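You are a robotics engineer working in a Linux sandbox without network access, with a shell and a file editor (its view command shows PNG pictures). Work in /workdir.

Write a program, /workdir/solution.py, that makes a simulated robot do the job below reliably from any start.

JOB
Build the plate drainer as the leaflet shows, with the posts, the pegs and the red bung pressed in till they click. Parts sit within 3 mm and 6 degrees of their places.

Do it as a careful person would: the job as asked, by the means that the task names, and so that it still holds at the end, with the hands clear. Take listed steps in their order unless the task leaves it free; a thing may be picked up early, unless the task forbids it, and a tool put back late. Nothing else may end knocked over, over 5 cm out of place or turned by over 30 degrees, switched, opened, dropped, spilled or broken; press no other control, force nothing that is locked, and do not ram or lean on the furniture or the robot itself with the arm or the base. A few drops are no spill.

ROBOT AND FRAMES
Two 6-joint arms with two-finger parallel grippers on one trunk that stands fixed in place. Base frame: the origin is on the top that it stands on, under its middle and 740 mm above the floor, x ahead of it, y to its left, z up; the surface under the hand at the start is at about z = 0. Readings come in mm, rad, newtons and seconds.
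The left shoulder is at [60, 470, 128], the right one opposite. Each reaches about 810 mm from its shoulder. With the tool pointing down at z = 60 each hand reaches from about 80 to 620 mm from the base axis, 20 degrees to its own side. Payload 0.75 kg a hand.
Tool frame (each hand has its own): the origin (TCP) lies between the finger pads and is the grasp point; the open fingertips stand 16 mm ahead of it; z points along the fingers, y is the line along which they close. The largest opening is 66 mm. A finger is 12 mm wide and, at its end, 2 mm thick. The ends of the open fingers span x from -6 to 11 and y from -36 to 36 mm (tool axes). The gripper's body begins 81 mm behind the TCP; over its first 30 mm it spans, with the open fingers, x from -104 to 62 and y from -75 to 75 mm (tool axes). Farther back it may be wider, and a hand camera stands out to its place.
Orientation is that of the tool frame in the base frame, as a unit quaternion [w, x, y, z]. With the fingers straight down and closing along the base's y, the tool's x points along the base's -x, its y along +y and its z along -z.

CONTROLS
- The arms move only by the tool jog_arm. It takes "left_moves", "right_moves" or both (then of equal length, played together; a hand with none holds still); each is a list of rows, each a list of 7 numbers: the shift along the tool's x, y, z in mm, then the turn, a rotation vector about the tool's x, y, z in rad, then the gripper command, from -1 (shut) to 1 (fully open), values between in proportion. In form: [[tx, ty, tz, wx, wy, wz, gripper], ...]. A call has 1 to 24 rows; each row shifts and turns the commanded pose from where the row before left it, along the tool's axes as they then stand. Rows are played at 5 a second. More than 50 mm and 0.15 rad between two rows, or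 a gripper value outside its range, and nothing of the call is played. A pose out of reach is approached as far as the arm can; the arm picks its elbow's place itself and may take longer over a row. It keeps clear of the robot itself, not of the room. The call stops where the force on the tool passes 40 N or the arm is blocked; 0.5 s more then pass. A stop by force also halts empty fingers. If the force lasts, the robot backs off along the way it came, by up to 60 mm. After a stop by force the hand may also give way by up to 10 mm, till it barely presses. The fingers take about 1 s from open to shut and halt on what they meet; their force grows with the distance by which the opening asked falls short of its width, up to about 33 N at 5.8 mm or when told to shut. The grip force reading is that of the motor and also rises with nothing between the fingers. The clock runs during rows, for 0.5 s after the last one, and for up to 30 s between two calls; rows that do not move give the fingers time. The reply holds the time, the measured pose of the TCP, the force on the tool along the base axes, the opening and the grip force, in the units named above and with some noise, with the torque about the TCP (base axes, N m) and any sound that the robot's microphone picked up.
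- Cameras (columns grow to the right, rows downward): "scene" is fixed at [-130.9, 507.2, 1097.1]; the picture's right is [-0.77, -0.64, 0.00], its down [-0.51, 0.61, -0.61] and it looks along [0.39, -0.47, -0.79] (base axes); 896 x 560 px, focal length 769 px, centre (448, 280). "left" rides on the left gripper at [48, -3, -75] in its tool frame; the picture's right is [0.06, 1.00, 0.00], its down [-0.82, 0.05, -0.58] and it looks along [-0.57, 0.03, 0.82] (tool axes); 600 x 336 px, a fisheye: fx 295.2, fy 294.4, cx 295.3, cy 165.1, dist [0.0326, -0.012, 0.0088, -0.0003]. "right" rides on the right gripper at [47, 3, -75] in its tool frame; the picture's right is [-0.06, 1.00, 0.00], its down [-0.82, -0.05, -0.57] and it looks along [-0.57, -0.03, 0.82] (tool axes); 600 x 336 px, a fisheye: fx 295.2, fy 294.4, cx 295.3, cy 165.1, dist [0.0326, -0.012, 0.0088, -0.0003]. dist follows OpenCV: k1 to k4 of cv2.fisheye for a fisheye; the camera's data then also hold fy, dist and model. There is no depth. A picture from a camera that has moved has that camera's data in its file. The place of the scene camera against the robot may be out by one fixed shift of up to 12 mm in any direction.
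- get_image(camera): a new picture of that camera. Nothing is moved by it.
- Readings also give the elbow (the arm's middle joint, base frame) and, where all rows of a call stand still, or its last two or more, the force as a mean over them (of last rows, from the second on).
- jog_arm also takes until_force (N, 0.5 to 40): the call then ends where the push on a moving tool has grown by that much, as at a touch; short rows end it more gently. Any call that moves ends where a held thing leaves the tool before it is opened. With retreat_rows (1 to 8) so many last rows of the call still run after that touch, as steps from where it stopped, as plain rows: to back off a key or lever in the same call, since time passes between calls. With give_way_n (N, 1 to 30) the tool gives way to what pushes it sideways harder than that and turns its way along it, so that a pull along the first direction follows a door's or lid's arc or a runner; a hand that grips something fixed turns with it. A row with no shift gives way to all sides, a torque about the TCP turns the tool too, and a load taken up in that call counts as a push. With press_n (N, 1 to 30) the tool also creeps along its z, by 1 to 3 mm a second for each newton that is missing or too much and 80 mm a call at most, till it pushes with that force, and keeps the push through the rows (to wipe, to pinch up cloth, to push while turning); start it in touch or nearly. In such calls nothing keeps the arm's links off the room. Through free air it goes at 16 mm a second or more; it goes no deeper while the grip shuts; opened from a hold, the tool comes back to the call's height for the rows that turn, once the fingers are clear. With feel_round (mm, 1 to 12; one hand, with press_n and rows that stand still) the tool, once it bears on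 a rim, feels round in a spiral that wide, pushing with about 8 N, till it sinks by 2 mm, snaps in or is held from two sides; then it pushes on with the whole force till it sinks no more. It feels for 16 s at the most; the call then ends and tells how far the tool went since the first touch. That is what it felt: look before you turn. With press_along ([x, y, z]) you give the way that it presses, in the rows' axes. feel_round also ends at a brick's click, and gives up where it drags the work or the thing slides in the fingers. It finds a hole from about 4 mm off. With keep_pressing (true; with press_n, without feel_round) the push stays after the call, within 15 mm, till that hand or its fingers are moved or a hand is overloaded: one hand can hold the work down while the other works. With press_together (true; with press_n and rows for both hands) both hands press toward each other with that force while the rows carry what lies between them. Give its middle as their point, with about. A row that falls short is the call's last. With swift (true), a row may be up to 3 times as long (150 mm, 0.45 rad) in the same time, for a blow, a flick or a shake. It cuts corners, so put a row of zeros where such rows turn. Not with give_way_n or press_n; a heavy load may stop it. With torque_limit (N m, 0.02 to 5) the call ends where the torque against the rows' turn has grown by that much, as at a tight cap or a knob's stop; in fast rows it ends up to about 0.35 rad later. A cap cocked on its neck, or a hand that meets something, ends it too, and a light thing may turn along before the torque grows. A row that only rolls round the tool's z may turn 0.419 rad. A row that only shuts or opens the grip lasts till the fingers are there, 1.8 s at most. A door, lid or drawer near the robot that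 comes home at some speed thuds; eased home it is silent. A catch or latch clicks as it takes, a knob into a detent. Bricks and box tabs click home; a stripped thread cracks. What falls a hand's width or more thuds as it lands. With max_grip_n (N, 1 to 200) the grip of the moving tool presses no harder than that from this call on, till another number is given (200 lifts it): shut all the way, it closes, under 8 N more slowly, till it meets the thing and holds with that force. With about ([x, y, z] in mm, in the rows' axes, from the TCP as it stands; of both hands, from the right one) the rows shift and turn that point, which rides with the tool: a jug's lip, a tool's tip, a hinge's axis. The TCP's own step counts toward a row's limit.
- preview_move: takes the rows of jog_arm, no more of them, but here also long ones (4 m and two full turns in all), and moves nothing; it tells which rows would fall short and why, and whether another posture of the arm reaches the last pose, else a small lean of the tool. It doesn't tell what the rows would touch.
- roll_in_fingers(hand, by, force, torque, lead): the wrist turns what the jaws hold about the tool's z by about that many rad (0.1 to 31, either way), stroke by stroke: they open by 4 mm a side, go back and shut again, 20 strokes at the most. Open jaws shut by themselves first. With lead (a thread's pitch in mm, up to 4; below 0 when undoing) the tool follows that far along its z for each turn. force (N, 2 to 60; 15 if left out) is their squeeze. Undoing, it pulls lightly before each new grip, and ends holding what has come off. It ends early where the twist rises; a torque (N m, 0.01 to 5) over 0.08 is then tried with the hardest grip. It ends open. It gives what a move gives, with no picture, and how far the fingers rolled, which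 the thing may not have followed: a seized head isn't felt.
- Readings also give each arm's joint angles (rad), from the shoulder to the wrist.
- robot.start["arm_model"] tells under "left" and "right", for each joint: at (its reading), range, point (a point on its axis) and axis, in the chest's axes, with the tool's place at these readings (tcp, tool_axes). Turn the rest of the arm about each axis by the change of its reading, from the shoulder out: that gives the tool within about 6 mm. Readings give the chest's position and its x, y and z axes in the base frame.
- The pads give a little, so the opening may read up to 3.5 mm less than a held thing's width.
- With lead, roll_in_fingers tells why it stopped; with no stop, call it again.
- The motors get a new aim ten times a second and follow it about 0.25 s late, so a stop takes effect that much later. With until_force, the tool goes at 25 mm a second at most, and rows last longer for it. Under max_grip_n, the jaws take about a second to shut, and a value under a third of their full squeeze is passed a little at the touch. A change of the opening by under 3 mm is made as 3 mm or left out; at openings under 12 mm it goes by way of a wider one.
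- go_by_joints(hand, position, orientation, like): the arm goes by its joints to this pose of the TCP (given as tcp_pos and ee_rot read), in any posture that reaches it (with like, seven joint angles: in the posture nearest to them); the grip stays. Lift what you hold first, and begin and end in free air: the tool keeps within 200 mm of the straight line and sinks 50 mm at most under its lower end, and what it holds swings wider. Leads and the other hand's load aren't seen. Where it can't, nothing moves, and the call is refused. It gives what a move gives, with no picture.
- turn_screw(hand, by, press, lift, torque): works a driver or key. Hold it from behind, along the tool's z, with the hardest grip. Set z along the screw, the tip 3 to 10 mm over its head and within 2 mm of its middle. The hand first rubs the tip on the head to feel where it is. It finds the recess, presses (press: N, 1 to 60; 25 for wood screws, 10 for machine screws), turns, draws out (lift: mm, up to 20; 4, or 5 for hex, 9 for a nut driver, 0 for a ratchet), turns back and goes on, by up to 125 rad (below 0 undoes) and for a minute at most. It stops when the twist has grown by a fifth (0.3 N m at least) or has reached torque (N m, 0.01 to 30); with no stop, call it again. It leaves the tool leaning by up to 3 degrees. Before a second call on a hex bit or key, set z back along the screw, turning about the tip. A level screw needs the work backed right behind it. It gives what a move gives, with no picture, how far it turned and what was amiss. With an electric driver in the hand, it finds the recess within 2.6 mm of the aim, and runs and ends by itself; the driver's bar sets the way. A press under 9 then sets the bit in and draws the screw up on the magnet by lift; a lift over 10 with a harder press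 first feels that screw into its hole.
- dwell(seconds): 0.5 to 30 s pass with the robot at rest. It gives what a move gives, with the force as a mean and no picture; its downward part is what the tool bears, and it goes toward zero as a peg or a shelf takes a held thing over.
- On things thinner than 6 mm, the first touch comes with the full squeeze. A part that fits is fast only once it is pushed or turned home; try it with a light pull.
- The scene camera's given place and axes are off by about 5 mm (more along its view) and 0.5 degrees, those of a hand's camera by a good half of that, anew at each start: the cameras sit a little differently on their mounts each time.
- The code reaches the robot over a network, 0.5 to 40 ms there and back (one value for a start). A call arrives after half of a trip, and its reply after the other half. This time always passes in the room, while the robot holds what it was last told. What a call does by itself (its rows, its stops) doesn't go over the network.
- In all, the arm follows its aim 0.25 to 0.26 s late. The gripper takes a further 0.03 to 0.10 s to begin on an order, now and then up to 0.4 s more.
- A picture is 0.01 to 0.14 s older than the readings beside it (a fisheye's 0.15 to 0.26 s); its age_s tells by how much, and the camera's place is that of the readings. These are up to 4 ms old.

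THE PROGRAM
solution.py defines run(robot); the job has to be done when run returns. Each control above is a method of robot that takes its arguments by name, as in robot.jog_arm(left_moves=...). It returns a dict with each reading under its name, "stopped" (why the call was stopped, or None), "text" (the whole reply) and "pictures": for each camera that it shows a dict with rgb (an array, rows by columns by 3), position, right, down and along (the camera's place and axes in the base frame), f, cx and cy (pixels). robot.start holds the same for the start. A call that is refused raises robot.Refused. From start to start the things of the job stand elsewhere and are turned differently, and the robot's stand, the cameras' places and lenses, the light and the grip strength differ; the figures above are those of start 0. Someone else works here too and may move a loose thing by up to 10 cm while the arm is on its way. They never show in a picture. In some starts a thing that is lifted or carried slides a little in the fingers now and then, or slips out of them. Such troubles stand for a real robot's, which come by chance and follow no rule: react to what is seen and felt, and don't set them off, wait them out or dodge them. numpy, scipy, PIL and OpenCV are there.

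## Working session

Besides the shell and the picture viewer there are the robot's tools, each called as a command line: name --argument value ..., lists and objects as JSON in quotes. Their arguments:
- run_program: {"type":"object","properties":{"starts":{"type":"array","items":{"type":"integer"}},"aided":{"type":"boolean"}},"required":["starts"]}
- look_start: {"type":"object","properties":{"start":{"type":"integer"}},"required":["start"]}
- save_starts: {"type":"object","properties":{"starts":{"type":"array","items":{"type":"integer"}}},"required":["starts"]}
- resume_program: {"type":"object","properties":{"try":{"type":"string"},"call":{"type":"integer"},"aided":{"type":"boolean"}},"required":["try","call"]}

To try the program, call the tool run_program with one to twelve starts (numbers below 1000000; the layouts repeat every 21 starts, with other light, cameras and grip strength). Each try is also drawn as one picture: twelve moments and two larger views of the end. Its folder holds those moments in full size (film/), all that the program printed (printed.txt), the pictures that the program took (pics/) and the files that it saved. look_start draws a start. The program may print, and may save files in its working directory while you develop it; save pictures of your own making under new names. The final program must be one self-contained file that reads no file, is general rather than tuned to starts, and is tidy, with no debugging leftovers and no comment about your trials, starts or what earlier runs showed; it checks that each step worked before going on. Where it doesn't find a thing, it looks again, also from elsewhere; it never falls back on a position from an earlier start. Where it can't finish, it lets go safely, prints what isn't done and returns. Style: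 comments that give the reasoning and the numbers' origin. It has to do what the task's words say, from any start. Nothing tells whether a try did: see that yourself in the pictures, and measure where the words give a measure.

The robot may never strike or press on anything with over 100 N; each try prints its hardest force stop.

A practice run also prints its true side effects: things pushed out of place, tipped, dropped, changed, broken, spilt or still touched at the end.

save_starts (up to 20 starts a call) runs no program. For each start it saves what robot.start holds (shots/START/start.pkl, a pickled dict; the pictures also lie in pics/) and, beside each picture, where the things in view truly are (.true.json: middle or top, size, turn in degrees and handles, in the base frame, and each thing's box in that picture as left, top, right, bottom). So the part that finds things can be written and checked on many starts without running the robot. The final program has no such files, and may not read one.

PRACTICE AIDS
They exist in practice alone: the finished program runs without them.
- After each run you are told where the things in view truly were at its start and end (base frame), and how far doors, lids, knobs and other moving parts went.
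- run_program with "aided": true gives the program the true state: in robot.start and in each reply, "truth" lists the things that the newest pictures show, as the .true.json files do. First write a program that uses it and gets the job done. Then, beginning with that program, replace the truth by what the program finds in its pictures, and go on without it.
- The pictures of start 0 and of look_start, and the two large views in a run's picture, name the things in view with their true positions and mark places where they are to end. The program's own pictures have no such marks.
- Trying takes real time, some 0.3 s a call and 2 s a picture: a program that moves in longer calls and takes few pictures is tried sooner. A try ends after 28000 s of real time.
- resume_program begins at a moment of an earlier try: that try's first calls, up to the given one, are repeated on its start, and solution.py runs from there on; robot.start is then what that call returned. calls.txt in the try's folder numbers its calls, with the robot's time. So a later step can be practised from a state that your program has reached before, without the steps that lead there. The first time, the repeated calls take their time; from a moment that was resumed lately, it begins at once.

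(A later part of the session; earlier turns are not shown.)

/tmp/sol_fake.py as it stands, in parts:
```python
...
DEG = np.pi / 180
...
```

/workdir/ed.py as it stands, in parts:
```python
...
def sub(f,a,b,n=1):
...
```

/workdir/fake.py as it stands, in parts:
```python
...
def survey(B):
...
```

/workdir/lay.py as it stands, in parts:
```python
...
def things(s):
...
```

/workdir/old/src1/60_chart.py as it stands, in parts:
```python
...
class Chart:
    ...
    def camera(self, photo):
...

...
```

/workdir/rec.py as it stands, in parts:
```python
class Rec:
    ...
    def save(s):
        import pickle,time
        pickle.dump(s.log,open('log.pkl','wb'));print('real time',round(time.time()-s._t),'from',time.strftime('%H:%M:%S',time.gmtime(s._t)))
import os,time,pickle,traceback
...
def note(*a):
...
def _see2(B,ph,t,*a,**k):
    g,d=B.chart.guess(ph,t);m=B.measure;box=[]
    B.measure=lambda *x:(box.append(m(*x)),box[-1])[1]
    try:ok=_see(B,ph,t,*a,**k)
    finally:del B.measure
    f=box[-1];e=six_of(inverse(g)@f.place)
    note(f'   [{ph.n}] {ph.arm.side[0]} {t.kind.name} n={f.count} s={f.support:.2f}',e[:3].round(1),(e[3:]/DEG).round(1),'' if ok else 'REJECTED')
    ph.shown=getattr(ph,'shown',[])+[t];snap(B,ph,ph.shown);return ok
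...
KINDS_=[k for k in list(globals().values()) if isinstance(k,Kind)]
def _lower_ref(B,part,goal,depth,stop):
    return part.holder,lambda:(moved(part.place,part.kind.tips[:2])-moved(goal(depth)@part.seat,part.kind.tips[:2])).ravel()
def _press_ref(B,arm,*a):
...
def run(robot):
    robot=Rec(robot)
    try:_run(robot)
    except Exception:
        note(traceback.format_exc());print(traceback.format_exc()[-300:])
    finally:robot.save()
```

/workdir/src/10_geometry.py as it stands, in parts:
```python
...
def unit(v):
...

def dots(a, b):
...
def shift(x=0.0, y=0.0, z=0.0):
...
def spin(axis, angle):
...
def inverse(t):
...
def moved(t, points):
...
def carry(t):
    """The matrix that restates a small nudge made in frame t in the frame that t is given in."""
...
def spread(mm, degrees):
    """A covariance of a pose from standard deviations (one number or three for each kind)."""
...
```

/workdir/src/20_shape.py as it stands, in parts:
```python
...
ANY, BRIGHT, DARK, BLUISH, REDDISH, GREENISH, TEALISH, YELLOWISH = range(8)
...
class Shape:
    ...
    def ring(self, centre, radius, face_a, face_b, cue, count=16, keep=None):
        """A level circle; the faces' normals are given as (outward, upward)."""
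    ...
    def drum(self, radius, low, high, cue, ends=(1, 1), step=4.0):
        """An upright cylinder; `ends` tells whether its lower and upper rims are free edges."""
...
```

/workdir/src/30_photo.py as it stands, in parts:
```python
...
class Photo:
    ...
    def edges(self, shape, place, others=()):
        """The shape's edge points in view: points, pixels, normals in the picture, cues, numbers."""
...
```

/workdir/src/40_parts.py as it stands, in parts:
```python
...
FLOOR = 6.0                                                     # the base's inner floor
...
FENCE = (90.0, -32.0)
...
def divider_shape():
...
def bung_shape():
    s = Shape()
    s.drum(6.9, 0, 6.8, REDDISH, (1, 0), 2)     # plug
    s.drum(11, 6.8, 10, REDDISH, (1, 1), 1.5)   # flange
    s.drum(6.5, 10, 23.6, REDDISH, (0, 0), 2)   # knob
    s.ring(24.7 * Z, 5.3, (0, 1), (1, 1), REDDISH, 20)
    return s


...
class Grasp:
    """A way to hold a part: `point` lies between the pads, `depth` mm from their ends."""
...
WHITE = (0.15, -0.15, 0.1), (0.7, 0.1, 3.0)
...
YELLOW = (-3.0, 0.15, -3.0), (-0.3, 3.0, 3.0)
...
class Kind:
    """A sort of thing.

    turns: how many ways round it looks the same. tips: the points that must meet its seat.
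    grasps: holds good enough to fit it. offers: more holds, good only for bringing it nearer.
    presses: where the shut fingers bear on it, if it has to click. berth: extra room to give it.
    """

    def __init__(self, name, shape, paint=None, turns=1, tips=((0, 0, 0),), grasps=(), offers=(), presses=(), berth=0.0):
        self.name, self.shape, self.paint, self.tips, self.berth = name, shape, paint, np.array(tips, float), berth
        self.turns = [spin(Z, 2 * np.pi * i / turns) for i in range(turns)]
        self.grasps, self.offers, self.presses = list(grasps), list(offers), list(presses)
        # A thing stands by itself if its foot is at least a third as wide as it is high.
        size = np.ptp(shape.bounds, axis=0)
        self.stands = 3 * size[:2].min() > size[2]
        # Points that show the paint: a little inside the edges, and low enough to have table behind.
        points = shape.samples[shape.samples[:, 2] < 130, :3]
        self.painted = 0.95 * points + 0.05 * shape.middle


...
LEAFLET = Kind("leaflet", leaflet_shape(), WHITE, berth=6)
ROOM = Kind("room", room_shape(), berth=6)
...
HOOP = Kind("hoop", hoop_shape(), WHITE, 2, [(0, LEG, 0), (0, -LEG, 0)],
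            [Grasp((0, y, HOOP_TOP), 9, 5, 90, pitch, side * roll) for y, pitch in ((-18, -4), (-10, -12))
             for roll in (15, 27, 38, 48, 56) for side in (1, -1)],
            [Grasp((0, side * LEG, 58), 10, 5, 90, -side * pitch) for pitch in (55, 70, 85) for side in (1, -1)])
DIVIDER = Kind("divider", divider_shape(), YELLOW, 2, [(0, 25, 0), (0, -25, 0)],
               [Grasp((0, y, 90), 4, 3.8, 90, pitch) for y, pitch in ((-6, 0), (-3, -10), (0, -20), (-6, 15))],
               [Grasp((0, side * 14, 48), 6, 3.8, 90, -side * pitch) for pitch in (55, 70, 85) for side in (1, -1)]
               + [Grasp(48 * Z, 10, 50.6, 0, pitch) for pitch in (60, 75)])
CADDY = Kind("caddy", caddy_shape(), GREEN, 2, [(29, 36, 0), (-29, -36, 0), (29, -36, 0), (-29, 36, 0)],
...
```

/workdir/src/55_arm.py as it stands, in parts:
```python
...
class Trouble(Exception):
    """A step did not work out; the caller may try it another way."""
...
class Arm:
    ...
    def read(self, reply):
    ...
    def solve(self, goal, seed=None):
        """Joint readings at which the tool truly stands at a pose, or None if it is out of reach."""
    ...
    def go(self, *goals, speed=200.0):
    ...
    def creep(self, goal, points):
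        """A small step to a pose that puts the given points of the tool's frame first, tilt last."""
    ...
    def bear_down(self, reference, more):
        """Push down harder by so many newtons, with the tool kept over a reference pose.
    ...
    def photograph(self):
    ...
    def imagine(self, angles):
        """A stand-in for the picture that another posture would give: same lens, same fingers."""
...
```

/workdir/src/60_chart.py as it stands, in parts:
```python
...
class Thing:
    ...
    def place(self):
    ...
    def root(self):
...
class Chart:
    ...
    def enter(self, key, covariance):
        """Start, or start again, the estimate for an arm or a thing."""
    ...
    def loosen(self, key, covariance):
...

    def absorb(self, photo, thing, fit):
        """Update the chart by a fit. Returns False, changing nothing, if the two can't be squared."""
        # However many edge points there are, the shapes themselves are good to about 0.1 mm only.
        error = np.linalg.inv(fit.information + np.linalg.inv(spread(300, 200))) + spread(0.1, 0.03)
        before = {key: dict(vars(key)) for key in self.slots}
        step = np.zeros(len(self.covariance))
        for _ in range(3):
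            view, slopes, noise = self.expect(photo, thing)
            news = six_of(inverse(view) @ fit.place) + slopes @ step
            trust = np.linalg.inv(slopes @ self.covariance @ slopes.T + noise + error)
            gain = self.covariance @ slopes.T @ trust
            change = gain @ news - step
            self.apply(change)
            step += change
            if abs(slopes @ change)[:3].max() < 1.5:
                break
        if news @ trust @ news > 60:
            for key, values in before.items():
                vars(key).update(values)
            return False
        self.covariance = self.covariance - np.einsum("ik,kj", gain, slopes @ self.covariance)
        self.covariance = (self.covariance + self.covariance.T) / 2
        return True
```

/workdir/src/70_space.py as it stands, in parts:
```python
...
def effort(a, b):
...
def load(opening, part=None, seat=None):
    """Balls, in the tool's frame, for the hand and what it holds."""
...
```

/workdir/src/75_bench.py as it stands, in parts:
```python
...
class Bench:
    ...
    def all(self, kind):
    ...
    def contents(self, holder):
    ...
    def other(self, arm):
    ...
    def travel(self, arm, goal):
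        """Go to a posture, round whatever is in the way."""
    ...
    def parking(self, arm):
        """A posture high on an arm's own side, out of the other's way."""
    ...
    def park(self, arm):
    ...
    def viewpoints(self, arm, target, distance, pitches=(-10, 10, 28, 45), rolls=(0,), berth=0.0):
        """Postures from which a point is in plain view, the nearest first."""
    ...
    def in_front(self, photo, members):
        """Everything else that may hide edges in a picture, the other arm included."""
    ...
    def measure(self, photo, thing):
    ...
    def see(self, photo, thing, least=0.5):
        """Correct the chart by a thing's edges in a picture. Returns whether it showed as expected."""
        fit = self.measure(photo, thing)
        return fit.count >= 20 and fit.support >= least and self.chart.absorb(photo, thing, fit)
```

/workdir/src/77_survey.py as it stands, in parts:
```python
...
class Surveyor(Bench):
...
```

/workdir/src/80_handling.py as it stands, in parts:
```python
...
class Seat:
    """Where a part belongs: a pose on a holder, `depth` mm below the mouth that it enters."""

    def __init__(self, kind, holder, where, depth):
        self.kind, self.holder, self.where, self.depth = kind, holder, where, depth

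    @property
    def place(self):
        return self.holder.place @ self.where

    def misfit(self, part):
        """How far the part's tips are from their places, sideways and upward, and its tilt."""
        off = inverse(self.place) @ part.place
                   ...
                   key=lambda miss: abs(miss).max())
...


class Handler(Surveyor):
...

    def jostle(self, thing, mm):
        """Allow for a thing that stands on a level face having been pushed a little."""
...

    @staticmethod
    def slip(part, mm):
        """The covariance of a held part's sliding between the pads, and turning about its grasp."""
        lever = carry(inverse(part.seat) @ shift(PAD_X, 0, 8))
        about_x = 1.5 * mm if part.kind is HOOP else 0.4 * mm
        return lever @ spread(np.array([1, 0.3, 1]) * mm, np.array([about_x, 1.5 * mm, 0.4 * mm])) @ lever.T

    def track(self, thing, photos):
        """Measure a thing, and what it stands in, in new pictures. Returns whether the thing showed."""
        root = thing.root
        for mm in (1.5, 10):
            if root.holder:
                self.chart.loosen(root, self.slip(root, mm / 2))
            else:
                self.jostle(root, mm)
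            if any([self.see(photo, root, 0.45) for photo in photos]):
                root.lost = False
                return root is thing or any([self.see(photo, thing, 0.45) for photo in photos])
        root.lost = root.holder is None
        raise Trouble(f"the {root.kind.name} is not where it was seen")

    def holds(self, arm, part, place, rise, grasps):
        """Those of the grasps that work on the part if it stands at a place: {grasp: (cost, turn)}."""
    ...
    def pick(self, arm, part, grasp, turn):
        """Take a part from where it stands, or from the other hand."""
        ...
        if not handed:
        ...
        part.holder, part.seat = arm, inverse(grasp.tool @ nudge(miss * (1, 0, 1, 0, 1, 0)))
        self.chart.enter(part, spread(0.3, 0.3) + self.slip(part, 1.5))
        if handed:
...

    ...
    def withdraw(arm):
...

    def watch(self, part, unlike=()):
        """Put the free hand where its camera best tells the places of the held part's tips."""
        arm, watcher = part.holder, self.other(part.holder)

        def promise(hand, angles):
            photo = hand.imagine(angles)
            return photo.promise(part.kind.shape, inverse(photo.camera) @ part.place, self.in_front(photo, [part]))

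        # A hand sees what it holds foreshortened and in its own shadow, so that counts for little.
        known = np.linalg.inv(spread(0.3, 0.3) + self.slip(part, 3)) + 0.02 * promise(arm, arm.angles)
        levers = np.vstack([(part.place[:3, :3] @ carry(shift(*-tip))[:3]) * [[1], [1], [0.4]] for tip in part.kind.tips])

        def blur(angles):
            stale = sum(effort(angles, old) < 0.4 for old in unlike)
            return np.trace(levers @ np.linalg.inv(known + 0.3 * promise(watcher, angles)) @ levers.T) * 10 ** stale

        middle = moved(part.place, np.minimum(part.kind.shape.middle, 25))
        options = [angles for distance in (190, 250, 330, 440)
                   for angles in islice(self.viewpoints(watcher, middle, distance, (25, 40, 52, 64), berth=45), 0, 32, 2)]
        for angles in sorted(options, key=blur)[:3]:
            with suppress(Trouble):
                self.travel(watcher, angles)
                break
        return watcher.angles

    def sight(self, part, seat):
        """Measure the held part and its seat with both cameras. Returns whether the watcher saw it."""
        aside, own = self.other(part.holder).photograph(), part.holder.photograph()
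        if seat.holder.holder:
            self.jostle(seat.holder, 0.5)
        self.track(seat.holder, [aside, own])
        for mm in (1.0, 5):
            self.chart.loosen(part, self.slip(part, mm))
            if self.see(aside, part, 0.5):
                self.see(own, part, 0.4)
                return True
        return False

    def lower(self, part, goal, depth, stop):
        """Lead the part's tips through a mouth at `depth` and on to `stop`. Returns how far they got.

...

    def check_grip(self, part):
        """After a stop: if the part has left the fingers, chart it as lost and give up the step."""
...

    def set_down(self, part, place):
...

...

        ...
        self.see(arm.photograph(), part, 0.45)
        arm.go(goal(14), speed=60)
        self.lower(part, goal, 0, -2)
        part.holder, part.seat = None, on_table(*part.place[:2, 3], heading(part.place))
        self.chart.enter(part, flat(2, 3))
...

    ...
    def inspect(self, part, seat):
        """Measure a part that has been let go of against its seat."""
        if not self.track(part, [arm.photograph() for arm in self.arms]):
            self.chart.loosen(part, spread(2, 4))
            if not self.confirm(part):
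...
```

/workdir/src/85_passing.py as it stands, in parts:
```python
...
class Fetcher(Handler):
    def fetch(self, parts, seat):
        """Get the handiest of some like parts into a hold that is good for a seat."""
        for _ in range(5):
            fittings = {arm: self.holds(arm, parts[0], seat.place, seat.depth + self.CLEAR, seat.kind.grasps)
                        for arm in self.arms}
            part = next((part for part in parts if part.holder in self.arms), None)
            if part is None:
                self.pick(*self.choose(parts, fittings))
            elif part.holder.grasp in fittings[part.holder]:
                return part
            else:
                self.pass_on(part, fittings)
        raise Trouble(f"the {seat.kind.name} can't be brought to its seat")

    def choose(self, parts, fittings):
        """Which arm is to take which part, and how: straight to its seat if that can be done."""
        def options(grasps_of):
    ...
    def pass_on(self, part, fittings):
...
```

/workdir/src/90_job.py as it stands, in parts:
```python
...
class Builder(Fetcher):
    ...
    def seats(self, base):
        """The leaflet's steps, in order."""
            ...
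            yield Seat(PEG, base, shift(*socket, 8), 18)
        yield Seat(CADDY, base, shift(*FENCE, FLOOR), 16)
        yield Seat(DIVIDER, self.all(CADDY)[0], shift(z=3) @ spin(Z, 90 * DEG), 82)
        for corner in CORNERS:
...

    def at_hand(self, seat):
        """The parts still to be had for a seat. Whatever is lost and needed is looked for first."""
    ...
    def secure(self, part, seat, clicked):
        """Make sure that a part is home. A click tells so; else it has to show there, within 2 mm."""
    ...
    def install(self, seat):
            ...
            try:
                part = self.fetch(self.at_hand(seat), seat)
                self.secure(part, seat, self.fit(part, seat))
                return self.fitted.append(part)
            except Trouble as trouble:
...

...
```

View /workdir/v/a.png

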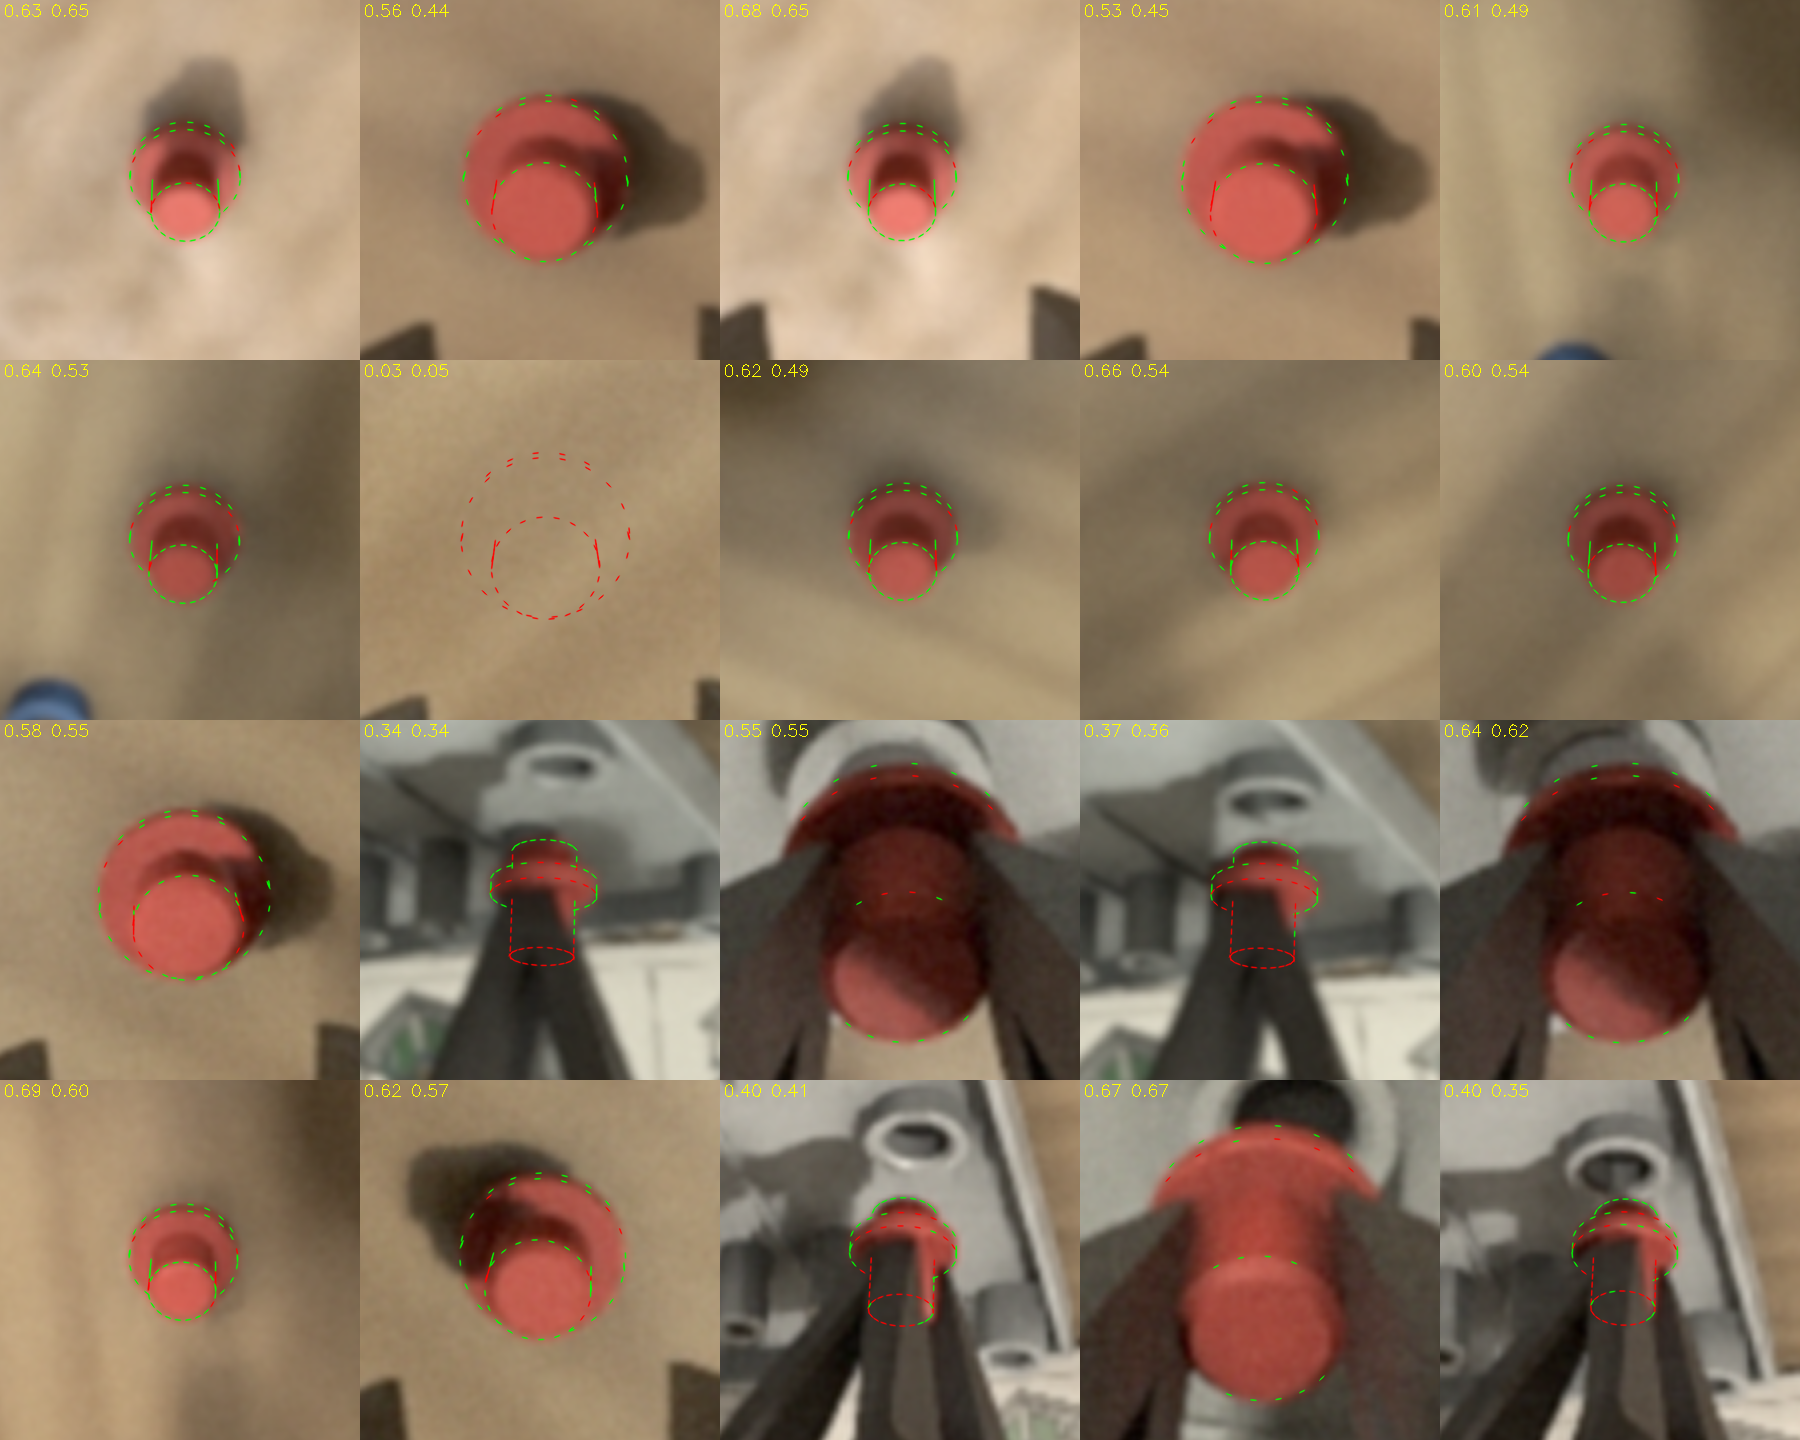

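```bash
cd /workdir; python3 - <<'EOF'
import json,glob
seen={}
for f in sorted(glob.glob('shots/0/pics/*.true.json')+glob.glob('shots/3/pics/*.true.json')):
    d=json.load(open(f))
    for t in (d if isinstance(d,list) else d.get('things',[])):
        seen.setdefault(t['name'],t)
for t in seen.values():print({k:v for k,v in t.items() if k!='box'})
EOF
sed -n '/install bung/,/install hoop/p' runs/013_start66/trace.txt | cut -c1-140 | head -70
```

```text
{'name': 'drainer base', 'centre': [411.0, -190.0, 16.0], 'size': [300.0, 200.0, 32.0], 'yaw': -86.0, 'tilt': 0, 'foot_top_z': [0.0, 32.0]}
{'name': 'plate hoop', 'centre': [358.0, 160.0, 52.0], 'size': [5.0, 96.0, 95.0], 'yaw': -92.0, 'tilt': 0, 'foot_top_z': [4.0, 99.0]}
{'name': 'spoon caddy', 'centre': [456.0, -456.0, 43.0], 'size': [58.0, 72.0, 85.0], 'yaw': -56.0, 'tilt': 0, 'foot_top_z': [0.0, 85.0]}
{'name': 'caddy divider', 'centre': [359.0, 190.0, 81.0], 'size': [51.0, 4.0, 98.0], 'yaw': -2.0, 'tilt': 0, 'foot_top_z': [32.0, 130.0]}
{'name': 'long rail', 'centre': [153.0, -71.0, 5.0], 'size': [288.0, 20.0, 10.0], 'yaw': 76.0, 'tilt': 0, 'foot_top_z': [0.0, 10.0]}
{'name': 'short rail', 'centre': [383.0, 251.0, 5.0], 'size': [188.0, 20.0, 10.0], 'yaw': -6.0, 'tilt': 0, 'foot_top_z': [0.0, 10.0]}
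{'name': 'drain bung', 'centre': [625.0, 110.0, 13.0], 'size': [22.0, 22.0, 25.0], 'yaw': -159.0, 'tilt': 0, 'foot_top_z': [0.0, 25.0]}
{'name': 'corner post', 'centre': [279.0, -411.0, 60.0], 'size': [16.0, 16.0, 110.0], 'yaw': -65.0, 'tilt': 0, 'foot_top_z': [5.0, 115.0]}
> install bung #87 t=185.6 cpu=187
> pick right bung grasp[0]  #87 t=185.6 cpu=188
> reach_for right bung grasp[0]  #88 t=191.5 cpu=188
   [90] r bung n=58 s=0.05 [-0.3 -0.4  0. ] [-0.   0.   1.2] REJECTED
   [90] r bung n=58 s=0.05 [-0.3 -0.5  0. ] [-0.  -0.  -0.5] REJECTED
!  reach_for the bung is not where it was seen
!  pick the bung is not where it was seen
> recover #91 t=196.8 cpu=190
> hunt bung #91 t=196.8 cpu=190
> find bung  #94 t=207.7 cpu=190
< find False
> find bung  #96 t=217.4 cpu=193
< find True
> confirm bung  #96 t=217.4 cpu=195
   [97] l bung n=58 s=0.49 [-0.1 -0.   0. ] [-0.  0.  0.] REJECTED
   [99] l bung n=58 s=0.51 [ 0.1  0.  -0. ] [ 0.  -0.  -1.8] REJECTED
< confirm False
> find bung  #102 t=233.8 cpu=197
< find True
> confirm bung  #102 t=233.8 cpu=199
   [103] l bung n=58 s=0.55 [-0.2  0.2 -0. ] [0.  0.  0.7] REJECTED
   [105] l bung n=58 s=0.50 [-0.4  0.7  0.1] [ 0.   0.  -1.2] REJECTED
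< confirm False
> find bung  #108 t=251.1 cpu=202
< find True
> confirm bung  #108 t=251.1 cpu=204
   [109] l bung n=57 s=0.55 [-0.3 -0.2  0. ] [-0.   0.  -2.2] 
< confirm True
> pick right bung grasp[0]  #110 t=257.1 cpu=208
> reach_for right bung grasp[0]  #111 t=266.8 cpu=208
   [113] r bung n=58 s=0.51 [-0.5  0.4  0.3] [-0.  -0.  -1.9] 
< reach_for [ 0.93 -0.15 -1.29 -0.01 -0.   -0.  ]
> fit bung bung #122 t=287.6 cpu=210
> watch bung  #123 t=293.5 cpu=211
< watch [ 1.54  0.37  1.7  -1.1   0.94  1.79]
   [124] l base n=926 s=0.51 [-0.3 -0.4 -0.7] [-0.2  0.  -0. ] 
   [125] r base n=188 s=0.75 [ 0.1 -0.2  1.2] [-0.   0.1 -0. ] 
   [124] l bung n=37 s=0.51 [-0.2 -0.3  2.1] [-0.1  0.1  0. ] 
   [125] r bung n=25 s=0.50 [-0.1  0.1  0.3] [-0.1  0.2  0. ] 
   [127] l base n=913 s=0.51 [-0.4 -0.4 -0.6] [-0.2  0.1  0. ] 
   [128] r base n=183 s=0.73 [ 0.4 -0.1  0.2] [-0.1  0.  -0. ] 
   [127] l bung n=36 s=0.56 [ 0.1 -0.1  0.4] [-0.1  0.1  0. ] 
   [128] r bung n=24 s=0.52 [-0.3 -0.   0.1] [-0.1  0.   0. ] 
> lower bung  7 4 #129 t=304.2 cpu=214
    129 [-0.2  1.9 10.1] F [ -7.2 -10.1  -1.4] gap 11.5 lag [  1  -2   8  -2 -11   0] 
    130 [-1.   0.8  7.2] F [0.2 1.7 2.3] gap 11.5 lag [-4  1  8 -2 -5 -3] 
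    131 [-1.1 -0.6  3.8] F [0.3 0.9 2.4] gap 11.5 lag [-2  4  2 -2 -4 -6] 
    132 [ 0.1 -0.7  2.3] F [-1.8 -2.3  2. ] gap 11.5 lag [ 0  4 -1 -4  1  6] 
    133 [-1.2  0.7  1.4] F [-5.8 -7.7  0. ] gap 11.5 lag [ 0  2 -5 -3 -1  7] 
    134 [0.7 0.5 1.2] F [-5.2 -7.5  0.2] gap 11.5 lag [-3  2 -5  2  3  0] 
    135 [-0.2  0.4  0.8] F [2.1 4.3 2.5] gap 11.5 lag [-2  3  7 -1 -4 -3] 
    136 [ 0.2  0.5 -0.4] F [1.1 2.9 5.8] gap 11.5 lag [-1  8  7 -4 -4 -3] 
< lower 6.6139586907768795
> press right 33 13 #137 t=315.9 cpu=214
    137 [-0.4 -0.  -1.8  0.  -0.1  0.1] F [ 1.6  3.1 10.5] gap 11.5 lag [-2 17  7  1  4 -2] 
    138 [-0.3  0.  -6.2  0.   0.1  0.3] F [ 3.2  5.3 15. ] gap 11.5 lag [-1 24  8  2 15  3] heard: snap
    139 [-1.1 -0.9 -6.2 -0.3  0.3  0.3] F [-4.8 -5.4 -1.2] gap 11.5 lag [-1 -2 -7 -5  8  5] 
< fit True
> install hoop #142 t=323.2 cpu=214
```

```bash
cd /workdir; cat > e.py <<'EOF'
from ed import sub
sub('40_parts.py','''    s.drum(6.5, 10, 23.6, REDDISH, (0, 0), 2)   # knob
    s.ring(24.7 * Z, 5.3, (0, 1), (1, 1), REDDISH, 20)
''','''    s.drum(6.5, 10, 24, REDDISH, (0, 1), 3)     # knob
''')
sub('40_parts.py','''    presses: where the shut fingers bear on it, if it has to click. berth: extra room to give it.
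    """

    def __init__(self, name, shape, paint=None, turns=1, tips=((0, 0, 0),), grasps=(), offers=(), presses=(), berth=0.0):
        self.name, self.shape, self.paint, self.tips, self.berth = name, shape, paint, np.array(tips, float), berth
''','''    presses: where the shut fingers bear on it, if it has to click. berth: extra room to give it.
    play: how far along its x and y it may miss its seat and still go in.
    """

    def __init__(self, name, shape, paint=None, turns=1, tips=((0, 0, 0),), grasps=(), offers=(), presses=(),
                 berth=0.0, play=(1.2, 1.2)):
        self.name, self.shape, self.paint, self.tips = name, shape, paint, np.array(tips, float)
        self.berth, self.play = berth, play
''')
sub('40_parts.py','''DIVIDER = Kind("divider", divider_shape(), YELLOW, 2, [(0, 25, 0), (0, -25, 0)],
               [Grasp((0, y, 90), 4, 3.8, 90, pitch) for y, pitch in ((-6, 0), (-3, -10), (0, -20), (-6, 15))],
''','''# With the hand leaning by some 20 degrees, its camera sights along the divider's edge into the groove.
DIVIDER = Kind("divider", divider_shape(), YELLOW, 2, [(0, 25, 0), (0, -25, 0)],
               [Grasp((0, -6, 90), 4, 3.8, 90, pitch, cost=abs(pitch - 20) / 12) for pitch in (-12, 0, 10, 20, 30)],
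''')
sub('40_parts.py','''0, pitch) for pitch in (60, 75)])''','''0, pitch) for pitch in (60, 75)], play=(0.5, 1.0))''')
sub('60_chart.py','''        # However many edge points there are, the shapes themselves are good to about 0.1 mm only.
        error = np.linalg.inv(fit.information + np.linalg.inv(spread(300, 200))) + spread(0.1, 0.03)
''','''        error = np.linalg.inv(fit.information + np.linalg.inv(spread(300, 200))) + self.bias(thing.kind.shape, fit.place)
''')
sub('60_chart.py','''    def absorb(self, photo, thing, fit):''','''    @staticmethod
    def bias(shape, place):
        """The error of a fit that no number of edge points averages out.

        Blur and shade make a thing seem some 0.4 mm larger or smaller all round, and so nearer
        or farther, or make one side seem so, which reads as a lean toward the camera.
        """
        sight = inverse(place)[:3, 3] - shape.middle
        share, along = 0.4 / shape.radius, np.outer(unit(sight), unit(sight))
        bias, lever = spread(0.1, 0.03), carry(shift(*shape.middle))
        bias[:3, :3] += share ** 2 * np.outer(sight, sight)
        bias[3:, 3:] += (1.5 * share) ** 2 * (np.eye(3) - along)
        return lever @ bias @ lever.T

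    def absorb(self, photo, thing, fit):''')
sub('75_bench.py','''        """Correct the chart by a thing's edges in a picture. Returns whether it showed as expected."""
        fit = self.measure(photo, thing)
        return fit.count >= 20 and fit.support >= least and self.chart.absorb(photo, thing, fit)
''','''        """Correct the chart by a thing's edges. Returns whether it showed; None if it is out of view."""
        fit = self.measure(photo, thing)
        return None if fit.count < 20 else bool(fit.support >= least) and self.chart.absorb(photo, thing, fit)
''')
sub('90_job.py','shift(*FENCE, FLOOR), 16)','shift(*FENCE, 8), 14)')
sub('90_job.py','shift(z=3) @ spin(Z, 90 * DEG), 82)','shift(z=4) @ spin(Z, 90 * DEG), 80.7, 77)')
sub('80_handling.py','''    """Where a part belongs: a pose on a holder, `depth` mm below the mouth that it enters."""

    def __init__(self, kind, holder, where, depth):
        self.kind, self.holder, self.where, self.depth = kind, holder, where, depth
''','''    """Where a part belongs: a pose on a holder, `depth` mm below its mouth and `throat` mm below its narrows."""

    def __init__(self, kind, holder, where, depth, throat=None):
        self.kind, self.holder, self.where, self.depth, self.throat = kind, holder, where, depth, throat or depth
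''')
sub('80_handling.py','''        about_x = 1.5 * mm if part.kind is HOOP else 0.4 * mm
        return lever @ spread(np.array([1, 0.3, 1]) * mm, np.array([about_x, 1.5 * mm, 0.4 * mm])) @ lever.T
''','''        about_x = 1.5 if part.kind is HOOP else 0.15      # a round wire rolls between the pads
        return lever @ spread(np.array([1, 0.1, 1]) * mm, np.array([about_x, 1.5, 0.15]) * mm) @ lever.T
''')
sub('80_handling.py','''            if any([self.see(photo, root, 0.45) for photo in photos]):
                root.lost = False
                return root is thing or any([self.see(photo, thing, 0.45) for photo in photos])
''','''            shown = {self.see(photo, root, 0.45) for photo in photos}
            if True in shown or shown == {None}:
                return True in (shown if root is thing else {self.see(photo, thing, 0.45) for photo in photos})
''')
sub('80_handling.py','self.chart.enter(part, spread(0.3, 0.3) + self.slip(part, 1.5))','self.chart.enter(part, spread(0.5, 0.7) + self.slip(part, 1.5))')
s=open('src/80_handling.py').read()
a=s.index('    def watch(');b=s.index('    def check_grip(')
s=s[:a]+'''    def watch(self, part, unlike=()):
        """Put the free hand where its camera best tells the places of the held part's tips."""
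        arm, watcher = part.holder, self.other(part.holder)
        alike = self.all(LEAFLET) + self.all(ROOM) if part.kind.paint == WHITE else []

        def promise(hand, angles):
            photo = hand.imagine(angles)
            back = inverse(photo.camera)
            return photo.promise(part.kind.shape, back @ part.place, self.in_front(photo, [part]),
                                 [(thing.kind.shape, back @ thing.place) for thing in alike])

        # A hand sees what it holds foreshortened and in its own shadow, so that counts for little.
        known = np.linalg.inv(spread(0.5, 0.7) + self.slip(part, 3)) + 0.02 * promise(arm, arm.angles)
        levers = np.vstack([carry(shift(*-tip))[:3] / np.c_[[*part.kind.play, 3]] for tip in part.kind.tips])

        def blur(angles):
            view = inverse(watcher.imagine(angles).camera) @ part.place
            error = np.linalg.inv(0.3 * promise(watcher, angles) + np.linalg.inv(spread(50, 50)))
            error = np.linalg.inv(known + np.linalg.inv(error + Chart.bias(part.kind.shape, view)))
            return np.trace(levers @ error @ levers.T) * 10 ** sum(effort(angles, old) < 0.4 for old in unlike)

        middle = moved(part.place, np.minimum(part.kind.shape.middle, 25))
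        options = [angles for distance in (190, 250, 330, 440)
                   for angles in islice(self.viewpoints(watcher, middle, distance, (25, 40, 52, 64), berth=45), 0, 28, 2)]
        for angles in sorted(options, key=blur)[:3]:
            with suppress(Trouble):
                self.travel(watcher, angles)
                break
        return watcher.angles

    def sight(self, part, seat, photos):
        """Measure the held part and its seat in new pictures. Returns whether the first showed the part."""
        if seat.holder.holder:
            self.jostle(seat.holder, 0.5)
        self.track(seat.holder, photos)
        for mm in (1.0, 5):
            self.chart.loosen(part, self.slip(part, mm))
            if self.see(photos[0], part, 0.45):
                for photo in photos[1:]:
                    self.see(photo, part, 0.45)
                return True
        return False

    def line_up(self, part, seat, goal, viewpoints):
        """Bring the held part to a pose over its seat, by both cameras. Returns whether they saw it."""
        arm = part.holder
        for _ in range(4):
            self.check_grip(part)
            seen = self.sight(part, seat, [self.other(arm).photograph(), arm.photograph()])
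            if not seen:
                viewpoints.append(self.watch(part, viewpoints))
                continue
            tips = moved(part.seat, part.kind.tips)
            if abs(moved(arm.place, tips) - moved(goal(), tips))[:, :2].max() < 4:
                break
            arm.go(goal(), speed=60)
        return seen

    def lower(self, part, goal, seat, stop):
        """Lead the part's tips into a seat and on to `stop`. Returns where they got to, in the part's axes.

        All steps go downward, so that the joints' friction, and with it the force read in free
        air, stays the same from one to the next: up to 4.5 N, while a touch reads 5.5 N or more.
        """
        arm, tips = part.holder, moved(part.seat, part.kind.tips)

        def miss():
            return moved(inverse(goal(0) @ part.seat) @ arm.place, tips) - part.kind.tips

        for above in (13, 9, 6.5, 4.5, 3.2, 2.2, 1.5):
            if above < miss()[:, 2].mean() - seat.depth - 1 or above < 5:
                arm.creep(goal(seat.depth + above), tips)
            if above < 5 and abs(miss()[:, :2]).max() < 0.5:
                break
        touch, height = max(arm.push + 3, 5.5), min(miss()[:, 2].mean(), seat.depth + 3)
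        while height > stop:
            height = max(height - (2 if height > seat.throat - 2 else 6), stop)
            arm.creep(goal(height), tips)
            if arm.push > touch and height > stop:
                # A chamfer may yet lead it in; aiming deeper instead would push it aside.
                held_up = miss().mean(0)
                self.press(arm, touch + 6, 2.5)
                height = miss()[:, 2].mean()
                if held_up[2] - height < 1.2 or arm.clicked:
                    return held_up
        return miss().mean(0)

    @staticmethod
    def press(arm, most, travel):
        """Push down till a click, till so many newtons, or till the tool has sunk by `travel`."""
        reference = arm.place
        for _ in range(12):
            if arm.clicked or arm.push > most - 1 or reference[2, 3] - arm.place[2, 3] > travel:
                break
            arm.bear_down(reference, min(6, most + 1 - arm.push))
        # Take the load off before the fingers open, or the hand would drop as they do.
        for _ in range(3):
            if arm.push > 6:
                arm.bear_down(reference, 3 - arm.push)

    @staticmethod
    def likeliest(misses, play):
        """Where to aim: the pictures are good to about 1 mm, and the spots round a miss are less likely."""
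        spots = np.mgrid[-3:3.1:0.2, -3:3.1:0.2].reshape(2, -1).T
        odds = 1 / (1 + dots(spots, spots) / 4) ** 3
        for miss in misses:
            odds *= 1 - 0.75 * np.exp(-(((spots - miss) / play) ** 4).sum(1))
        return spots[odds.argmax()]

    def way_in(self, part, seat):
        """Which way round the held part is best brought to a seat, or None if the hand can't get there."""
        arm = part.holder
        space = self.space(arm, other_angles=self.parking(self.other(arm)))
        visits = space.visits(seat.place, part.kind, arm.grasp, part.seat, seat.depth + self.CLEAR)
        return visits[0][1] if visits else None

    def fit(self, part, seat, turn):
        """Put the held part into its seat and let go of it. Returns whether it clicked."""
        arm, kind, misses, aim = part.holder, part.kind, [], np.zeros(2)

        def goal(height=seat.depth + 14):
            return seat.place @ turn @ shift(*aim, height) @ inverse(part.seat)

        self.park(self.other(arm))
        self.travel(arm, arm.solve(goal(seat.depth + self.CLEAR)))
        viewpoints, arm.clicked = [], False
        for attempt in range(12):
            if attempt % 3 == 0:
                viewpoints.append(self.watch(part, viewpoints))
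            aim = self.likeliest(misses, kind.play)
            seen = self.line_up(part, seat, goal, viewpoints)
            try:
                *aside, height = self.lower(part, goal, seat, min(6, seat.depth - 3) if kind.presses else -1.5)
                misses.append(aim + aside)
                if height < max(seat.throat - 4, 8):
                    self.press(arm, *((33, 13) if kind.presses else (12, height - 0.7)))
                    # A part can also swing aside in the fingers, which the readings wouldn't tell.
                    if arm.clicked or not seen or self.shows_in(part, seat, seat.depth - 3 if kind.presses else 4):
                        break
            except Trouble:
                self.check_grip(part)
            arm.go(shift(z=goal()[2, 3] - arm.place[2, 3]) @ arm.place, speed=60)
        else:
            raise Trouble(f"the {kind.name} does not go in")
        part.holder, part.seat = seat.holder, seat.where @ turn
        self.chart.enter(part, spread(0.2, 0.3) if arm.clicked else spread((0.7, 0.7, 3), 1.2))
        self.withdraw(arm)
        return arm.clicked

    def shows_in(self, part, seat, height):
        """Whether a picture shows the held part in line with its seat, and at most so high above it."""
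        seen = self.sight(part, seat, [self.other(part.holder).photograph()])
        return seen and (np.array(seat.misfit(part)[:2]) < (3, height)).all()

'''+s[b:]
open('src/80_handling.py','w').write(s)
sub('80_handling.py','''        arm.go(goal(14), speed=60)
        self.lower(part, goal, 0, -2)
''','''        arm.go(goal(14), speed=60)
        self.lower(part, goal, Seat(part.kind, None, place, 0), -2)
''')
sub('80_handling.py','''        if not self.track(part, [arm.photograph() for arm in self.arms]):
''','''        if not self.track(part, [arm.photograph() for arm in self.arms]):
''')
sub('85_passing.py','''        """Get the handiest of some like parts into a hold that is good for a seat."""''','''        """Get the handiest of some like parts into a hold that is good for a seat. Returns it and its turn."""''')
sub('85_passing.py','''        for _ in range(5):
            fittings = {arm: self.holds(arm, parts[0], seat.place, seat.depth + self.CLEAR, seat.kind.grasps)
                        for arm in self.arms}
            part = next((part for part in parts if part.holder in self.arms), None)
            if part is None:
                self.pick(*self.choose(parts, fittings))
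            elif part.holder.grasp in fittings[part.holder]:
                return part
            else:
                self.pass_on(part, fittings)
''','''        fittings = {arm: self.holds(arm, parts[0], seat.place, seat.depth + self.CLEAR, seat.kind.grasps)
                    for arm in self.arms}
        for _ in range(6):
            part = next((part for part in parts if part.holder in self.arms), None)
            if part is None:
                self.pick(*self.choose(parts, fittings))
                continue
            turn = self.way_in(part, seat) if part.holder.grasp in seat.kind.grasps else None
            if turn is not None:
                return part, turn
            fittings[part.holder].pop(part.holder.grasp, None)
            self.pass_on(part, fittings)
''')
sub('90_job.py','''                part = self.fetch(self.at_hand(seat), seat)
                self.secure(part, seat, self.fit(part, seat))
''','''                part, turn = self.fetch(self.at_hand(seat), seat)
                self.secure(part, seat, self.fit(part, seat, turn))
''')
s=open('rec.py').read()
s=s.replace('''def _lower_ref(B,part,goal,depth,stop):
    return part.holder,lambda:(moved(part.place,part.kind.tips[:2])-moved(goal(depth)@part.seat,part.kind.tips[:2])).ravel()''','''def _lower_ref(B,part,goal,seat,stop):
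    return part.holder,lambda:(moved(inverse(goal(seat.depth)@part.seat)@part.place,part.kind.tips[:2])-part.kind.tips[:2]).ravel()''')
s=s.replace("'' if ok else 'REJECTED')","'' if ok else 'REJECTED' if ok is False else '-')").replace("    note(f'   [{ph.n}]","    if f.count:note(f'   [{ph.n}]")
s=s.replace("robot.save()","robot.save();import resource;print('rss',resource.getrusage(0).ru_maxrss//1000,'cpu',round(time.process_time()))")
s=s.replace("print('real time',round(time.time()-s._t),'from',time.strftime('%H:%M:%S',time.gmtime(s._t)))","print('real',round(time.time()-s._t),end=' ')")
open('rec.py','w').write(s)
open('skip.py','w').write('''_hunt=Surveyor.hunt
def _hunt2(B,t):
    try:_hunt(B,t)
    except Trouble:
        if t.kind.grasps and hasattr(B,'began'):B.things.remove(t);B.chart.slots.pop(t);raise KeyError(t.kind.name)
        raise
Surveyor.hunt=_hunt2
def _build(B):
    base=B.survey();B.began=1
    for seat in B.seats(base):
        try:B.install(seat)
        except (Trouble,KeyError,IndexError) as e:
            print('SKIP',seat.kind.name,repr(e));note('SKIP',traceback.format_exc())
            if any(B.contents(a) for a in B.arms):return
Builder.build=_build
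''')
EOF
python3 e.py; ./build.sh skip.py; python3 prof.py fake.py 0 | cut -c1-150 | grep -v '^$' | head -50
```

```text
== 0
real 46 rss 110 cpu 47
maxrss MB 110.14 cpu 47.458549000000005
Fri Dec 25 16:50:47 2026    /tmp/prof.out
         16174953 function calls (16124185 primitive calls) in 47.373 seconds
   Ordered by: cumulative time
   List reduced from 2527 to 32 due to restriction <32>
   ncalls  tottime  percall  cumtime  percall filename:lineno(function)
    384/1    0.080    0.000   47.378   47.378 {built-in method builtins.exec}
        1    0.005    0.005   47.378   47.378 fake.py:1(<module>)
        1    0.000    0.000   46.230   46.230 <string>:2315(run)
        1    0.000    0.000   46.173   46.173 <string>:2228(run)
        1    0.000    0.000   46.095   46.095 <string>:2328(_build)
   144/19    0.013    0.000   46.024    2.422 <string>:2288(g)
       19    0.001    0.000   46.022    2.422 <string>:2206(install)
       19    0.003    0.000   31.449    1.655 <string>:2051(fetch)
     1536    0.133    0.000   26.233    0.017 <string>:1435(visits)
      136    0.016    0.000   25.416    0.187 <string>:1779(holds)
     4052    0.183    0.000   23.796    0.006 <string>:1377(stretch)
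    20366    0.236    0.000   19.116    0.001 <string>:1368(clearance)
       19    0.002    0.000   14.325    0.754 <string>:1959(fit)
       20    0.000    0.000   14.106    0.705 <string>:2067(choose)
       22    0.003    0.000   13.489    0.613 <string>:2069(options)
    72657    2.721    0.000   11.586    0.000 <string>:986(true_frames)
    20376    1.901    0.000   11.312    0.001 <string>:1359(gap)
    16328    0.607    0.000   10.967    0.001 <string>:1048(solve)
       84    0.005    0.000    9.925    0.118 <string>:1497(travel)
   182577    5.410    0.000    7.863    0.000 <string>:912(forward)
       84    0.022    0.000    7.831    0.093 <string>:1408(route)
    54883    3.844    0.000    7.652    0.000 <string>:244(gap)
      382    0.060    0.000    7.095    0.019 <string>:1389(passable)
     4724    0.036    0.000    6.514    0.001 <string>:1391(room)
       19    0.008    0.000    6.408    0.337 <string>:1843(watch)
    23603    1.045    0.000    5.358    0.000 <string>:1011(balls)
   607264    1.558    0.000    4.614    0.000 <string>:30(dots)
       21    0.002    0.000    3.986    0.190 <string>:1816(pick)
      416    0.045    0.000    3.930    0.009 <string>:1107(follow)
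      498    0.011    0.000    3.630    0.007 <string>:2278(_play2)
      498    0.034    0.000    3.400    0.007 <string>:1069(play)
   276592    3.304    0.000    3.304    0.000 {Rodrigues}
```

```bash
cd /workdir; (python3 fake.py quick 1 4 > /tmp/a1.txt 2>&1 &  python3 fake.py quick 10 18 > /tmp/a2.txt 2>&1; wait); cat /tmp/a1.txt /tmp/a2.txt | cut -c1-200; python3 st.py /tmp/f_start{0,1,4,10,18}
```

```text
== 1
real 41 rss 107 cpu 39
== 4
real 42 rss 118 cpu 77
== 10
Fitting a short rail: the short rail is out of reach.
Fitting a short rail: the short rail is out of reach.
Fitting a short rail: the short rail is out of reach.
Fitting a short rail: the short rail is out of reach.
Fitting a short rail: the short rail is out of reach.
Fitting a short rail: the short rail is out of reach.
SKIP short rail Trouble('the short rail is out of reach')
real 39 rss 107 cpu 37
== 18
real 43 rss 118 cpu 76
0 B h h h h h h g g C D^^. p p p p L L S S^v.^. t=0.0 cpu=47
1 B h h h h h h g g C D^^. p p p p L L^v.^. S S^v.^. t=0.0 cpu=38
4 B h h h h h h g g C D^^. p p p p L L^v.^. S S^v.^. t=0.0 cpu=77
10 B h h h h h h g g C D^^. p p p p L L S S!!!!!! t=0.0 cpu=37
18 B h h h h h h g g C D^^. p p p p L L S S^v.^. t=0.0 cpu=75
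```

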